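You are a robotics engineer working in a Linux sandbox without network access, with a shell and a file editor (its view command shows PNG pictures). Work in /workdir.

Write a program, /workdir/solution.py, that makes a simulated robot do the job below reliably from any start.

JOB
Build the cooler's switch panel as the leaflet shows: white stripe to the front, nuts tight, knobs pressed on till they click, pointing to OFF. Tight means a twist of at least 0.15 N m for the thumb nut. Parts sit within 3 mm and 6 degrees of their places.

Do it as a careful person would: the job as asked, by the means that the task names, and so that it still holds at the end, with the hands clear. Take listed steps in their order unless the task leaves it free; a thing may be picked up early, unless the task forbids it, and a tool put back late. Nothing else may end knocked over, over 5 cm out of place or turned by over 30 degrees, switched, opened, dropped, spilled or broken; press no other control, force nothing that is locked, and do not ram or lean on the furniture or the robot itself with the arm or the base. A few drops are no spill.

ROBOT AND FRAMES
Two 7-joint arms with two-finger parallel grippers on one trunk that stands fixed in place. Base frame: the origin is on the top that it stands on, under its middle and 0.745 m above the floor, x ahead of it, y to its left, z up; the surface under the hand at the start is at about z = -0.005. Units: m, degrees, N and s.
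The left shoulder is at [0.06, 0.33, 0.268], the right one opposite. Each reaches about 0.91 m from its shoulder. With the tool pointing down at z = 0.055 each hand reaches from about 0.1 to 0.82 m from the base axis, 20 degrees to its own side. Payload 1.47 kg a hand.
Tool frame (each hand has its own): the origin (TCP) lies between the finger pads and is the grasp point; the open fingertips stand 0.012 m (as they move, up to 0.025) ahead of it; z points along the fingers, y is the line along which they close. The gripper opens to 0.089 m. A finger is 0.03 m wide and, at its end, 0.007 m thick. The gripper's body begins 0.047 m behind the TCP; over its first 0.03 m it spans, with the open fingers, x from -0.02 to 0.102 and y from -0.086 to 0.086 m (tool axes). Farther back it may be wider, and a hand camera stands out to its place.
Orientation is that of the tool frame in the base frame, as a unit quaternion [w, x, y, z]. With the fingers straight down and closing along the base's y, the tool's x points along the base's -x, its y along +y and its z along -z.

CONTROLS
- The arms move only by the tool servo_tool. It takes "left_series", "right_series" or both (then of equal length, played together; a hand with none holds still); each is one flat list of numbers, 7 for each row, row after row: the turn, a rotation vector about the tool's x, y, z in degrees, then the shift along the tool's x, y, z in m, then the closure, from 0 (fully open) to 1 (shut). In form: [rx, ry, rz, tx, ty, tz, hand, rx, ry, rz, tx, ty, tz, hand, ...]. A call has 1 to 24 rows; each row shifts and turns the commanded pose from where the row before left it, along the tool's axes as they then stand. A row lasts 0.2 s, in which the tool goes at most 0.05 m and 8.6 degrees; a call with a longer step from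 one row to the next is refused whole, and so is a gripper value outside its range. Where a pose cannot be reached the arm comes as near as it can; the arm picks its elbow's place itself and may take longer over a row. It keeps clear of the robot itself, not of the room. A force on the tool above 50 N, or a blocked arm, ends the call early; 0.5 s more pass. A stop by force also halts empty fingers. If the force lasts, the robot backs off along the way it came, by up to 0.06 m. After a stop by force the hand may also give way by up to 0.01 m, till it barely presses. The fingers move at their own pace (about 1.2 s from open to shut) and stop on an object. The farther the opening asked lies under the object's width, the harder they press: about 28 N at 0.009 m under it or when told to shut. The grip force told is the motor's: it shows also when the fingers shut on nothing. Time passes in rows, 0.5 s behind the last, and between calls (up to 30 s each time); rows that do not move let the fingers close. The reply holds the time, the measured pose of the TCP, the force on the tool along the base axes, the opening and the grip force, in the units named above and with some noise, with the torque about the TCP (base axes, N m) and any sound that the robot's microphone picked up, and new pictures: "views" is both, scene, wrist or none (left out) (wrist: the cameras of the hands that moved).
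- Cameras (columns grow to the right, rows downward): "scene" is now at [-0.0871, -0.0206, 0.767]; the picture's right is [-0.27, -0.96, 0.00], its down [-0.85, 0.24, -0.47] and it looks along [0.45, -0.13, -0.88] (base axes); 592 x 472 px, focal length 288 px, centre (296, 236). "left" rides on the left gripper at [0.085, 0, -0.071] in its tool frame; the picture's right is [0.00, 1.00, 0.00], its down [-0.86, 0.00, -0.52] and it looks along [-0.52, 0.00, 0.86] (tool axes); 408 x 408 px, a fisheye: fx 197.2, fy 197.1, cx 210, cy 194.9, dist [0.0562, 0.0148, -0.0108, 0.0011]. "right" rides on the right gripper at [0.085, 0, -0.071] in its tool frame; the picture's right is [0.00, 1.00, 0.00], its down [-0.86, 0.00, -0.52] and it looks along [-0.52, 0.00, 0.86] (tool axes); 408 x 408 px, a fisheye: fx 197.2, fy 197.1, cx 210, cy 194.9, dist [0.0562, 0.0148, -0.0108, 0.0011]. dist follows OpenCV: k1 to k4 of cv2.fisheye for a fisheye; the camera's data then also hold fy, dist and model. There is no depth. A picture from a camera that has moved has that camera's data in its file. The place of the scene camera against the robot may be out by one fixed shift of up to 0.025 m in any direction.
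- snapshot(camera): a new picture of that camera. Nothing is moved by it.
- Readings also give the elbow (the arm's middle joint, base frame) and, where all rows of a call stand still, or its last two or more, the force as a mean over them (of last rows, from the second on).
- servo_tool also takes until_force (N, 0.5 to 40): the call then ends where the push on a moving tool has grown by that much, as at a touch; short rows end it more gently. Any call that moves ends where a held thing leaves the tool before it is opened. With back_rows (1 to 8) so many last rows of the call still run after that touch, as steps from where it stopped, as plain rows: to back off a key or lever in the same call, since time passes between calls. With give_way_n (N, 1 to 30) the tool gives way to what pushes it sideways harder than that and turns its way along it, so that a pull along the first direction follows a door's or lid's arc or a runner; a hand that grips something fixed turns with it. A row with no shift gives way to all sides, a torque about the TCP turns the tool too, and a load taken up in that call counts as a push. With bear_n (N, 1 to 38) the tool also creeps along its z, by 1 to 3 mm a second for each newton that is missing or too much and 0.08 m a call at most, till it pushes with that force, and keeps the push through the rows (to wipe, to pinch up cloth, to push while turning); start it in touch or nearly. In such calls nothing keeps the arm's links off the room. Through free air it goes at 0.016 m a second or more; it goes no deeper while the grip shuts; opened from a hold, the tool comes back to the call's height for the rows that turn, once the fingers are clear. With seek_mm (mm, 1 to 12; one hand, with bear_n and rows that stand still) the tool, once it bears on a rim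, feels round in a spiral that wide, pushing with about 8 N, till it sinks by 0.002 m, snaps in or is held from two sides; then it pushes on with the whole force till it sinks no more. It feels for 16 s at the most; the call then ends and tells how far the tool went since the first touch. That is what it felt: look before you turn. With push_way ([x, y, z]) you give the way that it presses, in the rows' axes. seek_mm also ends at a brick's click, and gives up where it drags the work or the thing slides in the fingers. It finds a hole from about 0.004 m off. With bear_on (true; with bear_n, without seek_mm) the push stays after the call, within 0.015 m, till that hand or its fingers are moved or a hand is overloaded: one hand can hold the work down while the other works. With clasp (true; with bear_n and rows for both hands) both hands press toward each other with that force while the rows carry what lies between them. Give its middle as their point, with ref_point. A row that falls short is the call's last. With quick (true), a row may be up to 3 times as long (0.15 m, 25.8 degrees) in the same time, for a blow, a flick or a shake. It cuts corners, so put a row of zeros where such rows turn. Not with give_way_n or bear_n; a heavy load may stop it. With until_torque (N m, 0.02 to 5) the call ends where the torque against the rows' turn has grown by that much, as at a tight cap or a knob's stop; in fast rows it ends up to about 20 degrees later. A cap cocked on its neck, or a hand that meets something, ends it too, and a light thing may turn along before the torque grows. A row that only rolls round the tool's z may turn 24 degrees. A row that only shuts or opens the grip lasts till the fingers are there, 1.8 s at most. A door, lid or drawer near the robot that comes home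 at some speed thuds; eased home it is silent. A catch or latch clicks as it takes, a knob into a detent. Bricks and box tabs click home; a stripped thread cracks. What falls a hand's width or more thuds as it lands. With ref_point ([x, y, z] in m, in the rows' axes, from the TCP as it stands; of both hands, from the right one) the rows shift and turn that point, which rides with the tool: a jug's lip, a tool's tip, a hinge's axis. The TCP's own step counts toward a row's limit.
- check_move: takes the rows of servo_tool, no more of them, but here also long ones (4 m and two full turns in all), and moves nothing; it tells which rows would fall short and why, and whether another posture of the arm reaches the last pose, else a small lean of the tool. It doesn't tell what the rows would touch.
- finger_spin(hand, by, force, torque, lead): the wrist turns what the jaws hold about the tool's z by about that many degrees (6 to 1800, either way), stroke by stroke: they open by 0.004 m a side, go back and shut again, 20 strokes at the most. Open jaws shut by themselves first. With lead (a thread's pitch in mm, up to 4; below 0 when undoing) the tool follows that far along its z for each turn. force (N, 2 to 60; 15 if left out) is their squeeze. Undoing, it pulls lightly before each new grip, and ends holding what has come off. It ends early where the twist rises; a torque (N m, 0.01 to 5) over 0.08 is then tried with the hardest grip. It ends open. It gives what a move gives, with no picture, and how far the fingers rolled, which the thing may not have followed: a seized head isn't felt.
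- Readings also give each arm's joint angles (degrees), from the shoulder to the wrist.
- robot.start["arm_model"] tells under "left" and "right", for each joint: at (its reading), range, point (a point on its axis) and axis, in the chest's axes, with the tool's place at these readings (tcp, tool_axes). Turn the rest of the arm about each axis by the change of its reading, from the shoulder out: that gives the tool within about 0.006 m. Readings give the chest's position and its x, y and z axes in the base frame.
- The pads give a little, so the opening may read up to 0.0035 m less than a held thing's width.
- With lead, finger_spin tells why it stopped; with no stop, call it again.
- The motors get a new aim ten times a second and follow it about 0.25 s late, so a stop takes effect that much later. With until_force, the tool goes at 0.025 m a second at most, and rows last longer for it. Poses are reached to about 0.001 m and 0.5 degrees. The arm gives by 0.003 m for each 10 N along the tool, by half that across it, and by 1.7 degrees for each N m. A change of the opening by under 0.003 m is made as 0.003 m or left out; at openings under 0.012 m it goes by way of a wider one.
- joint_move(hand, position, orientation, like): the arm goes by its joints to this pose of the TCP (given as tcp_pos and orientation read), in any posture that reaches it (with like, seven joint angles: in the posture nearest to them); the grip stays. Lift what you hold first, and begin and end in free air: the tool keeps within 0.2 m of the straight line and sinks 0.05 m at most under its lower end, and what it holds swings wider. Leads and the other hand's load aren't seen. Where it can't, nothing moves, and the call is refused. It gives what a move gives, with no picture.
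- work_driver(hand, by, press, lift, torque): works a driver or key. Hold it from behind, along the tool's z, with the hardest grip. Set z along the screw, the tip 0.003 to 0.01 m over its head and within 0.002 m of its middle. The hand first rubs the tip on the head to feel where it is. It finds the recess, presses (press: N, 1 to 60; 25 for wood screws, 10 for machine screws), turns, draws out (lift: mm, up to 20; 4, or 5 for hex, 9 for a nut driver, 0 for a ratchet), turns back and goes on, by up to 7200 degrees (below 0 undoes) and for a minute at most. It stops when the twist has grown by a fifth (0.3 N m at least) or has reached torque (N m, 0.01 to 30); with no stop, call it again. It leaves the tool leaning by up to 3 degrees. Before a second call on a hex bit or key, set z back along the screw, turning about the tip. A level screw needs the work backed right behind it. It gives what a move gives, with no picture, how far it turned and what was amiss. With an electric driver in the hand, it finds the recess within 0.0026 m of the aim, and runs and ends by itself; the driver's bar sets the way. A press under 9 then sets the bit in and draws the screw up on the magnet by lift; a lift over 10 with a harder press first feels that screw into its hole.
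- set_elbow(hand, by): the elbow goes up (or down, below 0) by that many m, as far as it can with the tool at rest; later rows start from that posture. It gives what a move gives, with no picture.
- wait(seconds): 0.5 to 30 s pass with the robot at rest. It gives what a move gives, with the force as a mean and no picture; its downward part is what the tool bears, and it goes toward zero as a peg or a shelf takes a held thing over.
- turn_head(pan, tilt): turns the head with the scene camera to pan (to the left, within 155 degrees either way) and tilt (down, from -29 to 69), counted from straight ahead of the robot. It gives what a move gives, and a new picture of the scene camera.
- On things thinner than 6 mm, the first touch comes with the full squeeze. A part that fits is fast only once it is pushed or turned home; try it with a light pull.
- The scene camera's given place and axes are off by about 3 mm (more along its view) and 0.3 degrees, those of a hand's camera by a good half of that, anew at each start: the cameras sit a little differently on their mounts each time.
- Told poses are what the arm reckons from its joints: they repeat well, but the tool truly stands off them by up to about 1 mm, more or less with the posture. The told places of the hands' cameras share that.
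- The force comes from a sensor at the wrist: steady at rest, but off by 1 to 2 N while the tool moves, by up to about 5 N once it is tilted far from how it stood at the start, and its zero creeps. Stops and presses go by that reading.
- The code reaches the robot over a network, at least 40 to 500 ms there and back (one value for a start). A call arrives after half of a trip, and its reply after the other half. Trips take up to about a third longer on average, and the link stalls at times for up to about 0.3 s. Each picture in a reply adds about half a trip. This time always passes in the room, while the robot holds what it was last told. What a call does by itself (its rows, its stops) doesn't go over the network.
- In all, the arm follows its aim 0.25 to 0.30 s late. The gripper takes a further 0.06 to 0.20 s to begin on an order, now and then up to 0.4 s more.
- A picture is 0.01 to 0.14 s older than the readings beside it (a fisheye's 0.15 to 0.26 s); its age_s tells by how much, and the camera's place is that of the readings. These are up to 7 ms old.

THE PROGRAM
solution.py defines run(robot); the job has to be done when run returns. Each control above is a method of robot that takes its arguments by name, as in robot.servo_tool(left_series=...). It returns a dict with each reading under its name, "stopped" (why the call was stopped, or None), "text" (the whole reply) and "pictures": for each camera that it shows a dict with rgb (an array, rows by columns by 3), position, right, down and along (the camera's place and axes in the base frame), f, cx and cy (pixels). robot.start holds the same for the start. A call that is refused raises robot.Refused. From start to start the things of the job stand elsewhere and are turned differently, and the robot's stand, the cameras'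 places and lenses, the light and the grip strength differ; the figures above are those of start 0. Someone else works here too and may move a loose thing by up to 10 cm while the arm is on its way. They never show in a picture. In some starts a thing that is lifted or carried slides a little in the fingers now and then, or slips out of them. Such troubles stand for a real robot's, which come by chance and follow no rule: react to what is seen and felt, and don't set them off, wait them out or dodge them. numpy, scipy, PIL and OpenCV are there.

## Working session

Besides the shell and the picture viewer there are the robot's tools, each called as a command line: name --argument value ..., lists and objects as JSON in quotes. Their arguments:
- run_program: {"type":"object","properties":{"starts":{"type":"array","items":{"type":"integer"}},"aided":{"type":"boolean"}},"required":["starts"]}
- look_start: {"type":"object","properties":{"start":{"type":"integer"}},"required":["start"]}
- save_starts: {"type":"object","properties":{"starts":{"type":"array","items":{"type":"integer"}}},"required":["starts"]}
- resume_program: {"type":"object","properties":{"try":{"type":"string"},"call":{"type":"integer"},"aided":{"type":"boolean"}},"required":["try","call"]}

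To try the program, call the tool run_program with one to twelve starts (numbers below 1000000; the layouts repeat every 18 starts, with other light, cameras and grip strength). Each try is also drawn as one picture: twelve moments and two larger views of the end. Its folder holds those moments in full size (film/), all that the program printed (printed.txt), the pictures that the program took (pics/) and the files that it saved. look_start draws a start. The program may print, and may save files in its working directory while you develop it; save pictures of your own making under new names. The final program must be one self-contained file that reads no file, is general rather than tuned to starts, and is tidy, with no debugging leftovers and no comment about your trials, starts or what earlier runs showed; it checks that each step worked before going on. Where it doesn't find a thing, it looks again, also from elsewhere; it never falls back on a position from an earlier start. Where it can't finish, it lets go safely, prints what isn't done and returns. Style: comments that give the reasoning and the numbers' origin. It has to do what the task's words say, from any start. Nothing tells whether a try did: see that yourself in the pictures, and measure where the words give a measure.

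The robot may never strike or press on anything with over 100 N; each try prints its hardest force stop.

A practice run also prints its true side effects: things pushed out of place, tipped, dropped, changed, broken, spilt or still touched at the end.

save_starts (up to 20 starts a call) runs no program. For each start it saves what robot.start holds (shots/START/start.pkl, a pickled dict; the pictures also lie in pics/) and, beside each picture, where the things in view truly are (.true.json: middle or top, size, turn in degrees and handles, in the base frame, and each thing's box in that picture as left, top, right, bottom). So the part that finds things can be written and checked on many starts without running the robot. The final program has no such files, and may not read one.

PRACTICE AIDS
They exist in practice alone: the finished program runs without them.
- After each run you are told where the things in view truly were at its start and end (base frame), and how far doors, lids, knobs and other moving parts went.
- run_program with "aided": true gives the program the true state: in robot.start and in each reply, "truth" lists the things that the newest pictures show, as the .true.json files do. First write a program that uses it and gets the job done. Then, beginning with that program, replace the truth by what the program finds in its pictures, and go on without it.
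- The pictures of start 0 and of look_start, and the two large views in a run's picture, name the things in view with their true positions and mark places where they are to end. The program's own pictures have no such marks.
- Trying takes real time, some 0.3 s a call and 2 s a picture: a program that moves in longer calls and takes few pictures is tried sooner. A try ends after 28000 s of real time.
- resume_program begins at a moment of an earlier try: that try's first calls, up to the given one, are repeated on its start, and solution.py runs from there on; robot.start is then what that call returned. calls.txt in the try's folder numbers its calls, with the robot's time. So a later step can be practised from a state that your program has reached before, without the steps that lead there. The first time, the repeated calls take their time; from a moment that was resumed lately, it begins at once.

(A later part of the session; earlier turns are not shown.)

```bash
cd /workdir && cat src/a_head.py src/j_work.py
```

```text
"""Builds the cooler's switch panel in the leaflet's order."""
import itertools
from collections import namedtuple
from contextlib import suppress
from functools import partial
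from operator import itemgetter

import cv2
import numpy as np
from scipy.sparse.csgraph import dijkstra
from scipy.spatial.distance import cdist
from scipy.spatial.transform import Rotation

MM = 0.001
UP = np.array([0.0, 0.0, 1.0])
HEXAGON = np.array([[np.cos(a), np.sin(a), 0] for a in np.radians([0, 180, 60, 240, 120, 300])])
first = itemgetter(0)


class Trouble(Exception):
    """A step did not go as meant; the message says what was seen or felt."""


class NoWay(Trouble):
    """A move was not begun, because it could not be made safely."""


class Slip(Trouble):
    """A held part fell out of the fingers."""


class Unfinished(Exception):
    """There is nothing left to try."""


# ----------------------------------------------------------------------------
# Poses: 4 x 4 matrices, metres and degrees
# ----------------------------------------------------------------------------

def turn(axis, degrees):
    """Rotation matrices about axis 0, 1 or 2."""
    a = np.radians(degrees)
    i, j = (axis + 1) % 3, (axis + 2) % 3
    m = np.zeros(np.shape(a) + (3, 3))
    m[..., axis, axis] = 1
    m[..., i, i] = m[..., j, j] = np.cos(a)
    m[..., j, i] = np.sin(a)
    m[..., i, j] = -np.sin(a)
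    return m


def pose(place=(0, 0, 0), rotation=None, yaw=0.0):
    m = np.eye(4)
    m[:3, :3] = turn(2, yaw) if rotation is None else rotation
    m[:3, 3] = place
    return m


def inverse(m):
    return pose(-m[:3, :3].T @ m[:3, 3], m[:3, :3].T)


def apply(m, points):
    return np.asarray(points) @ m[:3, :3].T + m[:3, 3]


def shifted(m, by):
    return pose(m[:3, 3] + by, m[:3, :3])


def nudged(m, step):
    """m shifted by step[:3] and turned about its own origin by step[3:] (radians)."""
    return pose(m[:3, 3] + step[:3], cv2.Rodrigues(np.array(step[3:], float))[0] @ m[:3, :3])


def yaw_of(m):
    return np.degrees(np.arctan2(m[1, 0], m[0, 0]))


def lean_of(m):
    return np.degrees(np.arccos(np.clip(m[2, 2], -1, 1)))


def upright(m):
    return lean_of(m) < 20


def wrap(degrees, period=360.0):
    return (degrees + period / 2) % period - period / 2


def norm(v):
    return np.sqrt(np.sum(np.square(v), axis=-1))


def unit(v):
    return v / (norm(v)[..., None] + 1e-12)


def apart(a, b):
    """Distance and angle between two poses."""
    cos = (np.trace(a[:3, :3].T @ b[:3, :3]) - 1) / 2
    return norm(a[:3, 3] - b[:3, 3]), np.degrees(np.arccos(np.clip(cos, -1, 1)))




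# ----------------------------------------------------------------------------
# Taking, carrying and setting in
# ----------------------------------------------------------------------------

def search(room, wanted, centre, radius, count):
    """Looks for some parts within a radius of a place, from up to count new points of view."""
    views = sweep(room, bench_spots(room, centre, radius), [], count, (0.14, 0.28), 1300)
    keep('search', part=wanted[0].name, views=views, at=pose(centre), radius=radius, height=room.height, wall=room.wall.pose)  #D
    find_parts(room, views, wanted, centre, radius + 0.04)


def find_again(room, part):
    """Looks for a part where it was last seen, and then over more and more of the bench."""
    everywhere = room.chassis.middle, 0.7, 14
    near = [(at[:3, 3], radius, count) for at in part.lost_at[-1:] for radius, count in ((0.14, 4), (0.3, 7))]
    for place in near + [everywhere] * 2:
        search(room, [part], *place)
        if part.pose is not None:
            return
    raise Unfinished(f'the {part.name} is nowhere to be found within reach')


def measure_part(arm, part):
    """Measures the part under a hovering hand.  False if it is no longer as it was."""
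    views = arm.study(part.middle)
    if part.perched:
        score, at = part.scored(views, part.pose)  # Two views don't tell anew how it lies.
    else:
        score, at = part.recognise(views, part.pose)
        at = refine(views, part.shape, at, (0.01, 0.01, 0.0005 * (len(views) - 1), 0, 0, 0.3 * (not part.round)), (2, 1.5))[0]
    distance, angle = apart(at, part.pose)
    note('measure', part.name, len(views), score, 0, at, distance * 1000, angle, true_of(part, at))  #D
    keep('measure', part=part.name, views=views, at=at, prior=part.pose)  #D
    if score < LIKELY * 0.75:  # At a known place less will do.
        part.lose()
        return False
    part.pose = at
    return distance < 0.01 and angle < 12


def approach(part, grasp):
    """Brings a hand over a part and measures it.  False if it is no longer as it was."""
    arm, arm.room.doing = grasp.arm, grasp
    arm.grip(grasp.opening)
    arm.travel(grasp.joints)
    return measure_part(arm, part)


def get_down(arm, part, tool):
    """Brings the open fingers gently round a part."""
    touched = arm.slide(tool, 0.005, until_force=4)['stopped']
    if apart(arm.tool, tool)[0] > 3 * MM:
        note('short', touched, (inverse(tool) @ arm.tool)[:3, 3] * 1000, arm.joints, true_of(part, part.pose))  #D
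        raise Trouble(f'the hand does not get down to the {part.name}')
    if touched:
        arm.shift(3 * MM * UP)  # The fingers touch bottom, and will reach 2 mm farther as they shut.


def shut_on(arm, part, width):
    arm.grip(0)
    # A part that leans by 10 degrees is up to a twelfth wider between the fingers.
    tolerance = width / 2 if part.perched or not upright(part.pose) else max(2 * MM, width / 12)
    if abs(arm.gap - width) > tolerance:
        raise Trouble(f'the fingers shut to {arm.gap / MM:.0f} mm, which is not the width of the {part.name}')


def take(part, grasp):
    arm, tool = grasp.arm, part.pose @ grasp.hold.tool
    hover = hover_over(arm.room, tool, way_in(tool))
    arm.slide(hover)
    try:
        get_down(arm, part, tool)
        shut_on(arm, part, grasp.hold.width)
        note('grip', part.name, arm.gap, (inverse(tool) @ arm.tool)[:3, 3] * 1000, arm.force)  #D
        # The fingers centre the part and square it up; along them it stays where it was seen.
        arm.load, arm.in_hand = part, inverse(grasp.hold.tool)
        arm.grasp = grasp._replace(hold=grasp.hold._replace(width=min(grasp.hold.width, arm.gap)))
        arm.in_hand[::2, 3] = (inverse(arm.tool) @ part.pose)[::2, 3]
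    finally:
        if arm.gap < 3 * MM:
            part.lose()  # It has been moved, or it was a look-alike.
        if not arm.load:
            arm.grip(grasp.opening)
        arm.shift((hover - arm.tool)[:3, 3])


def measure_seat(arm, seat):
    """The seat's pose as the hovering hand sees it, which takes in that arm's own errors."""
    chassis = arm.room.chassis
    views = arm.study(apply(chassis.pose, seat.place + seat.entry * UP))
    keep('seat', part=seat.name, views=views, at=chassis.pose, place=seat.place)  #D
    if seat.pin:
        expected = chassis.pose @ pose(seat.place)
        at, quality = refine(views, seat.pin, expected, (0.002, 0.002, 0, 0, 0, 0), (4, 2, 1.5))
        note('pin', len(views), quality, (inverse(chassis.pose) @ at)[:3, 3] * 1000)  #D
        return at if quality > 0.25 else expected
    at, quality = refine(views, CHASSIS, chassis.pose, LEVEL, (4, 2, 1.5))
    note('seat', len(views), quality, inverse(chassis.pose) @ at)  #D
    if quality < 0.35:
        raise Trouble(f'the {arm.side} hand does not see the seat')
    chassis.pose = at
    return at @ pose(seat.place)


def lower(arm, goal, entry, enough, feel=False):
    """Lowers the held part from over the height of its first possible touch to within enough of goal."""
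    target = goal @ inverse(arm.in_hand)
    # On the way down the joints' friction carries the hand 0.4 mm outward.
    inward = unit((SHOULDER[arm.side] - target[:3, 3]) * [1, 1, 0])
    high = shifted(target, (entry + 4 * MM) * UP + 0.4 * MM * inward)
    arm.slide(shifted(target, (arm.tool - target)[2, 3] * UP))
    if not arm.can_slide(target):
        raise NoWay(f'the {arm.side} hand cannot get down with the {arm.load.name}')
    arm.settle(high)
    note('settled', (inverse(high) @ arm.tool)[:3, 3] * 1000, apart(high, arm.tool)[1], yaw_of(inverse(high) @ arm.tool))  #D

    def short():
        return (arm.tool - target)[2, 3]

    for force, step in ((3, 2 * MM), (8, 0.7 * MM)):
        if short() > enough:
            arm.shift(-(short() + 4 * MM) * UP, step, until_force=force)
            note('touch', force, (arm.tool - target)[:3, 3] * 1000, arm.force, true_of(arm.load, arm.load.pose))  #D
    if feel and short() > enough:
        reply = arm.servo([STILL] * 3, bear_n=8, seek_mm=2.5, push_way=(-arm.tool[2, :3]).tolist())
        note('seek', (arm.tool - target)[:3, 3] * 1000, arm.force, reply['stopped'], true_of(arm.load, arm.load.pose))  #D
    if short() > enough:
        keep('stuck', part=arm.load.name, views=[arm.look()], at=arm.load.pose)  #D
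        arm.load.jams += 1
        raise Trouble(f'the {arm.load.name} stops {short() / MM:.0f} mm too high')


def release(arm):
    arm.load = None
    arm.grip(arm.gap + LET_GO)
    arm.shift((hover_over(arm.room, arm.tool) - arm.tool)[:3, 3])


def look_round(room, spots, count):
    """Close views of some spots on the chassis from several sides."""
    return sweep(room, spots, [], count, (0.14, 0.2), 1300)


def is_there(views, part):
    """Whether the views show a part in its seat.  There it resembles itself by 0.55 or more."""
    if part.kind is CAPACITOR:
        return cradle_filled(views, part.shape, part.pose)
    return resemblance(views, part.shape, part.pose) > 0.4


def check_seated(arm, part):
    """Looks whether a part has stayed where it was let go, and the right way round."""
    goal, views = part.pose, arm.study(part.middle)
    note('sits', part.name, resemblance(views, part.shape, goal), is_there(views, part), true_of(part, goal))  #D
    keep('sits', part=part.name, views=views, at=goal, prior=goal)  #D
    if not is_there(views, part):
        views = look_round(arm.room, bench_spots(arm.room, part.middle, 0.05), 3)
        if not is_there(views, part):
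            part.drop()
            raise Trouble(f'the {part.name} is not seen to sit in its place')
    for inner in arm.room.parts:
        if part.kind is PLATE and inner.kind in (LAMP, FUSE):
            if not any(shows_through(view, inner.shape, inner.pose) for view in views):
                part.perched, part.jams = True, 2  # It has to come off again.
                raise Trouble(f'the {inner.name} does not show through the face plate')
    part.dropped = False
    part.pose = part.oriented(views, goal)
    if apart(part.pose, goal)[1] > 20:
        raise Trouble(f'the {part.name} is turned by {apart(part.pose, goal)[1]:.0f} degrees in its place')


def set_down(grasp):
    """Leaves the held part on the bench."""
    arm, arm.room.doing = grasp.arm, grasp
    part, at = arm.load, grasp.at
    arm.travel(grasp.joints)
    # A part that has slid in the fingers may hang up to 10 mm lower than it was taken.
    lower(arm, at, 12 * MM, 10 * MM)
    spot = [*apply(at, part.shape.middle)[:2], arm.room.height]
    part.pose = part.lying(np.array(spot), turn(2, yaw_of(at)) if upright(at) else at[:3, :3])
    part.perched = False
    release(arm)


def free_hands(room):
    """After trouble: lifts the hands, and puts what they still hold on the bench."""
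    for arm in room.arms:
        if arm.closure == 1 and not arm.load:
            arm.grip(arm.gap + LET_GO)
        if arm.tool[2, 3] < room.height + 0.11:
            arm.shift((hover_over(room, arm.tool) - arm.tool)[:3, 3], 0.01)
        if arm.load:
            plan = Planner(room, arm.load).put_by(arm.grasp._replace(joints=arm.joints), arm.grasp.at[:3, :3])
            set_down(plan.end if plan else arm.grasp)


def next_move(room, seat):
    """The part to move next for the sake of a seat, and the plan for that."""
    loose = [part for part in room.parts if not part.seat]
    fitting = [part for part in loose if part.name == seat.name]
    if all(part.pose is None for part in fitting):
        find_again(room, fitting[0])
    for part in fitting:
        if part.pose is None and part.dropped:  # It may lie in the way of its twins.
            find_again(room, part)
    found = [part for part in fitting if part.pose is not None]
    found = [part for part in found if part.perched] or found
    plans = {part: Planner(room, part).plan(room.chassis.pose @ pose(seat.place), seat.pitches) for part in found}
    if not any(plans.values()):
        # It may be hemmed in by another loose part.
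        plans = {part: Planner(room, part).aside() for part in loose
                 if part not in found and part.pose is not None and part.gap(found[0].middle[None], 0.04) < 0}
    if not any(plans.values()):
        for part in found:
            part.lose()
        raise Trouble(f'no hand can bring what looks like the {seat.name} to its seat')
    return min(((part, plan) for part, plan in plans.items() if plan), key=lambda move: move[1].price)


def redo_worst(room):
    """Takes out the part that looks least like sitting right, and sets it in anew."""
    inside = [part for part in room.parts if part.seat]
    views = look_round(room, np.array([part.middle for part in inside]), 5)
    # An upset part scores about 0.25 less than one that sits right.  Each suspect gets its turn.
    note('suspects', [part.scored(nearest(views, part.middle), part.pose)[0] for part in inside])  #D
    part = min(inside, key=lambda p: p.scored(nearest(views, p.middle), p.pose)[0] + 0.25 * p.redone)
    seat, part.seat = part.seat, None
    part.dropped, part.perched, part.redone = True, True, part.redone + 1
    persist(room, fill, seat)


def fill(room, seat):
    """One go at filling a seat.  Gives the part once it is in; None if it has only come nearer."""
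    part, plan = next_move(room, seat)
    if part.kind is PLATE and part.jams > 1 and not part.perched:
        # Once may be bad aim.  Twice means that something under the plate has been upset.
        part.jams = 1
        return redo_worst(room)
    arm, at = plan.start.arm, room.chassis.pose @ pose(seat.place)
    note('PLAN', part.name, arm.side, plan.price, plan.final, plan.start.hold.tool, plan.start.joints.round(), plan.end.joints.round())  #D
    if part.kind is PLATE and plan.final:
        # The plate will hide the chassis from the camera, so the empty hand measures beforehand.
        room.doing = plan.end
        arm.travel(plan.end.joints)
        goal = measure_seat(arm, seat)
    if not approach(part, plan.start):
        return None
    take(part, plan.start)
    if not plan.final:
        return set_down(plan.end)
    room.doing, room.heard = plan.end, ''
    arm.travel(plan.end.joints)
    if part.kind is not PLATE:
        goal = measure_seat(arm, seat)
    goal = goal @ inverse(at) @ plan.end.at
    lower(arm, goal, seat.entry, seat.enough, True)
    part.pose = shifted(goal, max((part.pose - goal)[2, 3], 0) * UP)
    release(arm)
    check_seated(arm, part)
    part.seat = seat
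    return part


# ----------------------------------------------------------------------------
# Making fast
# ----------------------------------------------------------------------------

def come_to(room, part, holds):
    """Brings the handiest hand over a seated part: gives that arm and its tool's pose at the part."""
    planner = Planner(room, part)
    grasps = filter(None, (planner.end(arm, hold, part.pose) for arm in room.arms for hold in holds))
    grasp = min(grasps, key=lambda g: g.price + g.hold.price + norm((g.joints - g.arm.joints) * WEIGHTS), default=None)
    if not grasp:
        raise Unfinished(f'no hand gets at the {part.name}')
    if not approach(part, grasp):
        part.pose = grasp.at
        raise Trouble(f'the {grasp.arm.side} hand does not see the {part.name} in its place')
    tool = part.pose @ grasp.hold.tool
    grasp.arm.slide(hover_over(room, tool))
    return grasp.arm, tool


def tighten(room, nut):
    """Runs a nut down its stud stroke by stroke, till the wrist feels it tight."""
    holds = list(nut.holds([0]))
    width = holds[0].width
    opening = width + LET_GO
    arm, tool = come_to(room, nut, holds)
    # With the tips 6.5 mm over the 37 mm high plate, the pads cover the nut's rim all the way down.
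    tool[2, 3] = room.chassis.pose[2, 3] + 43.5 * MM + fingertip(opening)
    get_down(arm, nut, tool)
    rolls = np.arange(-180, 181, 5)
    joints = arm.joints + np.outer(rolls, np.eye(7)[6] * SENSE[arm.side])
    barred = rolls[(arm.spare(joints, opening, nut).min(1) < 0) | (np.abs(joints[:, 6]) > 160)]
    end = max(barred[barred > 0].min(initial=185) - 5, 0)
    stroke = min(end - barred[barred < 0].max(initial=-185) - 5, 180)
    note('stroke', end, stroke, arm.joints)  #D
    if stroke < 30:
        raise NoWay(f'the {arm.side} hand has no room to turn the nut')
    halfway = arm.tool @ pose(yaw=end - stroke / 2)

    def ahead():
        return stroke / 2 - yaw_of(inverse(halfway) @ arm.tool)

    snug, zeros = False, []
    for _ in range(3600 // stroke):  # The nut has about six turns to go.
        arm.roll(ahead() - stroke)
        zeros.append(arm.twist)
        shut_on(arm, nut, width)
        snug, twists = arm.roll(ahead(), 3 if snug else 10, until_torque=0.1)['stopped'], [0]
        note('turn', arm.twist, arm.force, arm.tool, arm.gap, snug)  #D
        while snug and ahead() > 0:
            # The twist grows by 0.02 N m a step and reads 0.03 off, so twice 0.21 is surely over 0.15.
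            arm.roll(2.5)
            twists.append(arm.twist - np.mean(zeros))
            note('  tight', twists[-1], arm.tool, true_of(nut, nut.pose))  #D
            if min(twists[-2:]) > 0.21:
                release(arm)
                nut.pose[2, 3] = room.chassis.pose[2, 3] + 37 * MM
                return nut
        arm.grip(opening)
    raise Trouble('the nut does not get tight')


def click(room, knob):
    """Presses on a knob's top with the shut fingers till it is heard to snap on."""
    if 'snap' in room.heard:
        return knob
    holds = []
    for yaw, pitch in itertools.product(range(15, 360, 30), PITCHES):
        axes = downward(yaw, pitch)
        lowest = fingertip(0) * axes[:, 2] - np.sign(axes[2, 0].round(3)) * 15 * MM * axes[:, 0]
        holds.append(Hold(6 * abs(pitch), pose(knob.shape.high * UP - lowest, axes), 0))
    arm, tool = come_to(room, knob, holds)
    arm.grip(0)
    if not arm.slide(shifted(tool, -6 * MM * UP), 0.003, until_force=3)['stopped']:
        raise Trouble('the fingers do not meet the knob')
    zero, top, pressed = arm.force, arm.tool[2, 3], np.zeros(3)
    note('top', (arm.tool - tool)[:3, 3] * 1000)  #D
    while 'snap' not in room.heard and (arm.force - zero)[2] < 40 and top - arm.tool[2, 3] < 4 * MM:
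        # The arm gives 0.3 mm a newton along the tool and half that across: 4 N more, and none sideways.
        step = np.append((arm.force - zero)[:2] * 0.15 * MM, -1.2 * MM)
        arm.shift(step)
        pressed += step
        note('press', room.heard, arm.force - zero, (top - arm.tool[2, 3]) * 1000)  #D
    # The arm is eased off the way that it was tensed, or it would drag the knob round.
    arm.shift(-pressed, 0.004)
    arm.shift((hover_over(room, arm.tool) - arm.tool)[:3, 3])
    knob.pose = knob.oriented(arm.study(knob.middle), knob.pose)
    note('clicked', yaw_of(inverse(room.chassis.pose) @ knob.pose), true_of(knob, knob.pose))  #D
    if 'snap' not in room.heard:
        raise Trouble('the knob does not click')
    return knob


def point_to_off(room, knob):
    """Turns a knob back to OFF, towards the plate's back, if it is seen off by half of the 6 degrees allowed."""
    def error():
        return yaw_of(inverse(room.chassis.pose) @ knob.pose)

    if abs(error()) < 3:
        return knob
    holds = list(knob.holds(PITCHES))
    arm, tool = come_to(room, knob, holds)
    get_down(arm, knob, tool)
    shut_on(arm, knob, holds[0].width)
    goal = knob.pose @ pose(yaw=-error())
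    arm.slide(goal @ inverse(knob.pose) @ arm.tool)
    note('twisted', error(), arm.twist, arm.force, room.heard)  #D
    release(arm)
    knob.pose = knob.oriented(arm.study(knob.middle), goal)
    note('pointed', error(), true_of(knob, knob.pose))  #D
    return None


# ----------------------------------------------------------------------------
# The job
# ----------------------------------------------------------------------------

# place is the part's foot on the chassis.  It can first touch at entry over that, and is in once within enough.
Seat = namedtuple('Seat', 'name place entry enough pitches pin finish')


def leaflet_steps():
    """The seats in the leaflet's order."""
    def seat(name, x, z, entry, enough, pitches=PITCHES, pin=None, finish=()):
        return Seat(name, np.array([x, 0, z]) * MM, entry * MM, enough * MM, pitches, pin, finish)

    return [seat('yellow switch', 72, 11, 8, 3), seat('black switch', 0, 11, 8, 3), seat('blue switch', -72, 11, 8, 3),
            seat('fuse holder', 36, 11, 8, 3), seat('pilot lamp', -36, 11, 8, 3), seat('capacitor', -110, 11, 9, 3),
            seat('face plate', 0, 11, 28, 2.5),
            *[seat('thumb nut', x, 37, 18, 9, (0,), STUD, [tighten]) for x in (-137, 137)],
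            *[seat('pointer knob', x, 40, 11, 3, PITCHES, SHAFT, [point_to_off, click, point_to_off]) for x in (-72, 0, 72)]]


def persist(room, step, *arguments):
    """Goes at a step till it gives a result.  What went wrong is tried in another way the next time."""
    for _ in range(40):
        try:
            free_hands(room)
            room.doing = None
            result = step(room, *arguments)
            if result:
                return result
        except Trouble as trouble:
            print(f'Trying again: {trouble}.')
            if room.doing and not isinstance(trouble, Slip):
                room.mishaps.append(room.doing)
    raise Unfinished('forty goes did not do it')


def survey(robot, room):
    first_look(robot, room)
    views = [room.view(arm.picture, arm) for arm in room.arms]
    for arm in room.arms:
        arm.shift(max(0.35 - arm.tool[2, 3], 0) * UP, 0.04)
    sweep(room, bench_spots(room, room.chassis.middle, 0.5), views, 10)
    measure_bench(room, views)
    find_parts(room, views, room.parts, room.chassis.middle, 0.66)
    missing = [part for part in room.parts if part.pose is None]
    if missing:
        search(room, missing, room.chassis.middle, 0.6, 12)


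def run(robot):
    room, steps = Room(robot), leaflet_steps()
    try:
        survey(robot, room)
        while steps:
            part = persist(room, fill, steps[0])
            for step in steps[0].finish:
                persist(room, step, part)
            del steps[0]
        print('The panel is built.')
    except (Trouble, Unfinished) as reason:
        print(f'Stopped, because {reason}.  Not done: {", ".join(seat.name for seat in steps)}.')
    with suppress(Trouble):
        free_hands(room)
        for arm in room.arms:
            arm.withdraw(arm.other.joints[None])
```

run_program --starts '[105,106,107,111]' --aided true

```text
start 105: the program ran to its end; ended at 813 s after 487 calls; force stops 0; side effects: none; picture: runs/025_start105/film.png
truly, at the start (base frame, m): blue switch middle [0.187, -0.034, 0.018], turned -104.0 degrees; black switch middle [0.023, -0.115, 0.018], turned 176.0 degrees; yellow switch middle [0.137, -0.118, 0.018], turned -82.0 degrees; capacitor middle [0.253, -0.098, 0.009], turned -27.0 degrees; pilot lamp middle [0.066, -0.031, 0.014], turned -77.0 degrees; fuse holder middle [0.133, -0.278, 0.014], turned 52.0 degrees; face plate middle [0.462, -0.237, 0.011], turned 136.0 degrees; thumb nut middle [0.542, -0.409, 0.005], turned 29.0 degrees; thumb nut middle [0.619, -0.397, 0.005], turned 17.0 degrees; pointer knob middle [0.385, -0.5, 0.007], turned -13.0 degrees; pointer knob middle [0.55, -0.476, 0.007], turned -92.0 degrees; pointer knob middle [0.611, -0.515, 0.007], turned -44.0 degrees; panel leaflet middle [0.606, -0.133, 0.131], turned -50.0 degrees; panel chassis middle [0.327, -0.272, 0.029], turned -51.0 degrees
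truly, at the end (base frame, m): blue switch middle [0.286, -0.213, 0.029], turned -51.0 degrees; black switch middle [0.332, -0.269, 0.029], turned -51.0 degrees; yellow switch middle [0.377, -0.325, 0.029], turned -51.0 degrees; capacitor middle [0.258, -0.186, 0.02], turned -51.0 degrees; pilot lamp middle [0.306, -0.244, 0.025], turned -110.0 degrees; fuse holder middle [0.351, -0.3, 0.025], turned -60.0 degrees; face plate middle [0.329, -0.273, 0.022], turned -51.0 degrees; thumb nut middle [0.542, -0.409, 0.005], turned 29.0 degrees; thumb nut middle [0.619, -0.397, 0.005], turned 17.0 degrees; pointer knob middle [0.385, -0.5, 0.007], turned -13.0 degrees; pointer knob middle [0.55, -0.476, 0.007], turned -92.0 degrees; pointer knob middle [0.611, -0.515, 0.007], turned -44.0 degrees
The panel is built.

start 106: the program ran to its end; ended at 2035 s after 765 calls; force stops 0; side effects: none; picture: runs/025_start106/film.png
truly, at the start (base frame, m): blue switch middle [0.434, 0.509, 0.019], turned -145.0 degrees; black switch middle [0.723, 0.473, 0.019], turned -144.0 degrees; yellow switch middle [0.58, 0.341, 0.019], turned -151.0 degrees; capacitor middle [0.602, 0.264, 0.01], turned -152.0 degrees; pilot lamp middle [0.357, 0.407, 0.015], turned 60.0 degrees; fuse holder middle [0.457, 0.651, 0.015], turned -94.0 degrees; face plate middle [0.439, 0.135, 0.012], turned 43.0 degrees; thumb nut middle [0.236, 0.049, 0.006], turned -31.0 degrees; thumb nut middle [0.232, -0.077, 0.006], turned -8.0 degrees; pointer knob middle [0.114, 0.154, 0.008], turned -75.0 degrees; pointer knob middle [0.152, 0.015, 0.008], turned -148.0 degrees; pointer knob middle [0.103, -0.057, 0.008], turned -93.0 degrees; panel leaflet middle [0.606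, 0.037, 0.132], turned -132.0 degrees; panel chassis middle [0.359, 0.262, 0.03], turned -132.0 degrees
truly, at the end (base frame, m): blue switch middle [0.41, 0.311, 0.03], turned -132.0 degrees; black switch middle [0.362, 0.258, 0.03], turned -132.0 degrees; yellow switch middle [0.314, 0.205, 0.03], turned -132.0 degrees; pilot lamp middle [0.383, 0.288, 0.026], turned 78.0 degrees; fuse holder middle [0.335, 0.234, 0.026], turned -76.0 degrees; face plate middle [0.359, 0.26, 0.023], turned -132.0 degrees; thumb nut middle [0.236, 0.049, 0.006], turned -31.0 degrees; thumb nut middle [0.232, -0.077, 0.006], turned -8.0 degrees; pointer knob middle [0.114, 0.154, 0.008], turned -75.0 degrees; pointer knob middle [0.317, -0.072, 0.008], turned -152.0 degrees; pointer knob middle [0.103, -0.057, 0.008], turned -93.0 degrees; panel chassis middle [0.359, 0.261, 0.03], turned -132.0 degrees
The panel is built.

start 107: the program ran to its end; ended at 1608 s after 766 calls; force stops 0; side effects: none; picture: runs/025_start107/film.png
truly, at the start (base frame, m): blue switch middle [0.287, -0.109, 0.015], turned -55.0 degrees; black switch middle [0.186, -0.006, 0.015], turned 69.0 degrees; yellow switch middle [0.177, -0.137, 0.015], turned 148.0 degrees; capacitor middle [0.394, -0.249, 0.006], turned -48.0 degrees; pilot lamp middle [0.367, -0.196, 0.011], turned 180.0 degrees; fuse holder middle [0.235, -0.083, 0.011], turned -51.0 degrees; face plate middle [0.295, -0.347, 0.008], turned -93.0 degrees; thumb nut middle [0.38, -0.513, 0.002], turned -38.0 degrees; thumb nut middle [0.382, -0.593, 0.002], turned 111.0 degrees; pointer knob middle [0.141, -0.541, 0.004], turned -29.0 degrees; pointer knob middle [0.164, -0.635, 0.004], turned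 -111.0 degrees; pointer knob middle [0.317, -0.639, 0.004], turned 123.0 degrees; panel leaflet middle [0.534, -0.312, 0.128], turned -94.0 degrees
truly, at the end (base frame, m): blue switch middle [0.224, -0.261, 0.026], turned -94.0 degrees; black switch middle [0.218, -0.333, 0.026], turned -95.0 degrees; yellow switch middle [0.212, -0.404, 0.026], turned -95.0 degrees; pilot lamp middle [0.217, -0.296, 0.022], turned 144.0 degrees; fuse holder middle [0.211, -0.368, 0.022], turned -85.0 degrees; face plate middle [0.214, -0.331, 0.019], turned -95.0 degrees; thumb nut middle [0.38, -0.513, 0.002], turned -38.0 degrees; thumb nut middle [0.382, -0.593, 0.002], turned 111.0 degrees; pointer knob middle [0.381, 0.125, 0.004], turned 92.0 degrees; pointer knob middle [0.164, -0.635, 0.004], turned -111.0 degrees; pointer knob middle [0.317, -0.639, 0.004], turned 123.0 degrees
The panel is built.

start 111: the program ran to its end; ended at 1505 s after 733 calls; force stops 0; side effects: none; picture: runs/025_start111/film.png
truly, at the start (base frame, m): blue switch middle [0.194, -0.023, 0.019], turned 48.0 degrees; black switch middle [0.076, -0.133, 0.019], turned -100.0 degrees; yellow switch middle [0.207, -0.107, 0.019], turned -114.0 degrees; capacitor middle [0.214, 0.064, 0.009], turned 65.0 degrees; pilot lamp middle [0.062, 0.117, 0.014], turned 142.0 degrees; fuse holder middle [0.108, -0.183, 0.015], turned 173.0 degrees; face plate middle [0.383, -0.138, 0.011], turned -54.0 degrees; thumb nut middle [0.52, -0.285, 0.006], turned 50.0 degrees; thumb nut middle [0.636, -0.382, 0.006], turned 13.0 degrees; pointer knob middle [0.576, -0.359, 0.008], turned -48.0 degrees; pointer knob middle [0.429, -0.54, 0.008], turned -61.0 degrees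; pointer knob middle [0.603, -0.487, 0.008], turned -61.0 degrees; panel chassis middle [0.355, -0.258, 0.029], turned -49.0 degrees; panel leaflet middle [0.55, -0.024, 0.131], turned -39.0 degrees
truly, at the end (base frame, m): yellow switch middle [0.405, -0.31, 0.03], turned -49.0 degrees; face plate middle [0.349, -0.264, 0.039], turned -53.0 degrees; thumb nut middle [0.52, -0.285, 0.006], turned 50.0 degrees; thumb nut middle [0.636, -0.382, 0.006], turned 13.0 degrees; pointer knob middle [0.576, -0.359, 0.008], turned -48.0 degrees; pointer knob middle [0.429, -0.54, 0.008], turned -61.0 degrees; pointer knob middle [0.603, -0.487, 0.008], turned -61.0 degrees
Stopped, because the face plate is nowhere to be found within reach.
```

```bash
cd /workdir && cat dev/n.sh dev/tr.sh; for s in 105 106 107 111; do echo == $s; grep -E "PRINT|UPSET|LETGO|suspects" runs/025_start$s/notes.txt | cut -c1-170; done
```

```text
#!/bin/bash
# usage: n.sh run pattern
grep -hE "$2" /workdir/runs/$1/notes.txt | sed 's/  */ /g; s/\[ /[/g' | sed -E 's/([0-9]\.[0-9]{3})[0-9]+/\1/g' | cut -c1-${3:-170}
#!/bin/bash
for r in /workdir/runs/$1_*; do grep -E "PRINT Try|seek|twisted|REFUSAL|SHORT" $r/notes.txt | sed -E 's/^\[[0-9]+\/[0-9]+#([0-9]+)\] (PRINT Trying again: )?/\1 /; s/  */ /g' | cut -c1-90 | sed "s/^/${r##*start} /"; done
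== 105
[310/313#198] UPSET pilot lamp
[340/337#221] LETGO capacitor <[253.1 -96.8 115.8] y-27.1 l180.0>
[344/339#224] PRINT Trying again: (test) capacitor.
[477/492#292] PRINT Trying again: the pilot lamp does not show through the face plate.
[529/544#322] suspects (0.4654 0.5421 0.5493 0.5868 0.2042 0.6075)
[553/569#335] PRINT Trying again: the hand does not get down to the pilot lamp.
[573/587#348] PRINT Trying again: the fingers shut to 0 mm, which is not the width of the pilot lamp.
[585/621#356] PRINT Trying again: no hand can bring what looks like the pilot lamp to its seat.
[810/824#487] PRINT The panel is built.
== 106
[157/182#68] UPSET black switch
[337/320#178] LETGO capacitor <[601.7 263.6 168.1] y26.3 l148.3>
[342/323#181] PRINT Trying again: (test) capacitor.
[359/369#190] PRINT Trying again: no hand can bring what looks like the capacitor to its seat.
[406/437#198] PRINT Trying again: no hand can bring what looks like the capacitor to its seat.
[515/583#222] PRINT Trying again: no hand can bring what looks like the capacitor to its seat.
[672/796#258] PRINT Trying again: the hand does not get down to the capacitor.
[672/796#258] PRINT Trying again: no hand can bring what looks like the capacitor to its seat.
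[688/863#266] PRINT Trying again: no hand can bring what looks like the capacitor to its seat.
[734/920#274] PRINT Trying again: no hand can bring what looks like the capacitor to its seat.
[776/998#282] PRINT Trying again: no hand can bring what looks like the capacitor to its seat.
[824/1058#291] PRINT Trying again: no hand can bring what looks like the capacitor to its seat.
[870/1121#300] PRINT Trying again: no hand can bring what looks like the capacitor to its seat.
[918/1187#308] PRINT Trying again: no hand can bring what looks like the capacitor to its seat.
[1028/1353#333] PRINT Trying again: no hand can bring what looks like the capacitor to its seat.
[1660/1966#573] PRINT Trying again: the face plate stops 10 mm too high.
[1751/2068#614] PRINT Trying again: the face plate stops 13 mm too high.
[1783/2100#631] suspects (0.5422 0.2566 0.5113 0.4831 0.5084 0.3729)
[2032/2314#765] PRINT The panel is built.
== 107
[184/185#105] UPSET blue switch
[300/280#193] LETGO capacitor <[ 393.3 -248.9  114. ] y-49.0 l179.6>
[304/282#196] PRINT Trying again: (test) capacitor.
[387/379#230] PRINT Trying again: no hand can bring what looks like the capacitor to its seat.
[477/503#264] PRINT Trying again: no hand can bring what looks like the capacitor to its seat.
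[498/568#273] PRINT Trying again: no hand can bring what looks like the capacitor to its seat.
[541/637#281] PRINT Trying again: no hand can bring what looks like the capacitor to its seat.
[592/705#289] PRINT Trying again: no hand can bring what looks like the capacitor to its seat.
[637/753#297] PRINT Trying again: no hand can bring what looks like the capacitor to its seat.
[719/828#312] PRINT Trying again: no hand can bring what looks like the capacitor to its seat.
[740/883#320] PRINT Trying again: no hand can bring what looks like the capacitor to its seat.
[908/1090#362] PRINT Trying again: no hand can bring what looks like the capacitor to its seat.
[928/1156#370] PRINT Trying again: no hand can bring what looks like the capacitor to its seat.
[1130/1347#466] PRINT Trying again: the left hand cannot get down with the face plate.
[1187/1396#500] PRINT Trying again: the left hand cannot get down with the face plate.
[1233/1433#530] PRINT Trying again: the left hand cannot get down with the face plate.
[1281/1473#565] PRINT Trying again: the left hand cannot get down with the face plate.
[1349/1531#606] PRINT Trying again: the face plate stops 19 mm too high.
[1416/1602#647] PRINT Trying again: the face plate stops 12 mm too high.
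[1458/1635#670] suspects (0.5169 0.4043 0.2649 0.4742 0.4811 0.5408)
[1602/1753#763] PRINT The panel is built.
== 111
[236/234#137] UPSET fuse holder
[320/302#195] LETGO capacitor <[214.8  62.8 167.6] y-110.2 l148.3>
[324/304#198] PRINT Trying again: (test) capacitor.
[624/604#364] PRINT Trying again: the fuse holder does not show through the face plate.
[686/665#397] suspects (0.4827 0.4716 0.4397 0.3159 0.3116 0.2696)
[799/760#470] PRINT Trying again: the face plate slipped out of the fingers.
[878/829#515] PRINT Trying again: the fuse holder does not show through the face plate.
[905/853#529] PRINT Trying again: the face plate slipped out of the fingers.
[926/873#539] PRINT Trying again: no hand can bring what looks like the face plate to its seat.
[944/891#547] PRINT Trying again: no hand can bring what looks like the face plate to its seat.
[970/925#555] PRINT Trying again: no hand can bring what looks like the face plate to its seat.
[997/962#563] PRINT Trying again: no hand can bring what looks like the face plate to its seat.
[1026/995#571] PRINT Trying again: no hand can bring what looks like the face plate to its seat.
[1248/1224#651] PRINT Trying again: no hand can bring what looks like the face plate to its seat.
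[1482/1429#733] PRINT Stopped, because the face plate is nowhere to be found within reach.  Not done: face plate.
```

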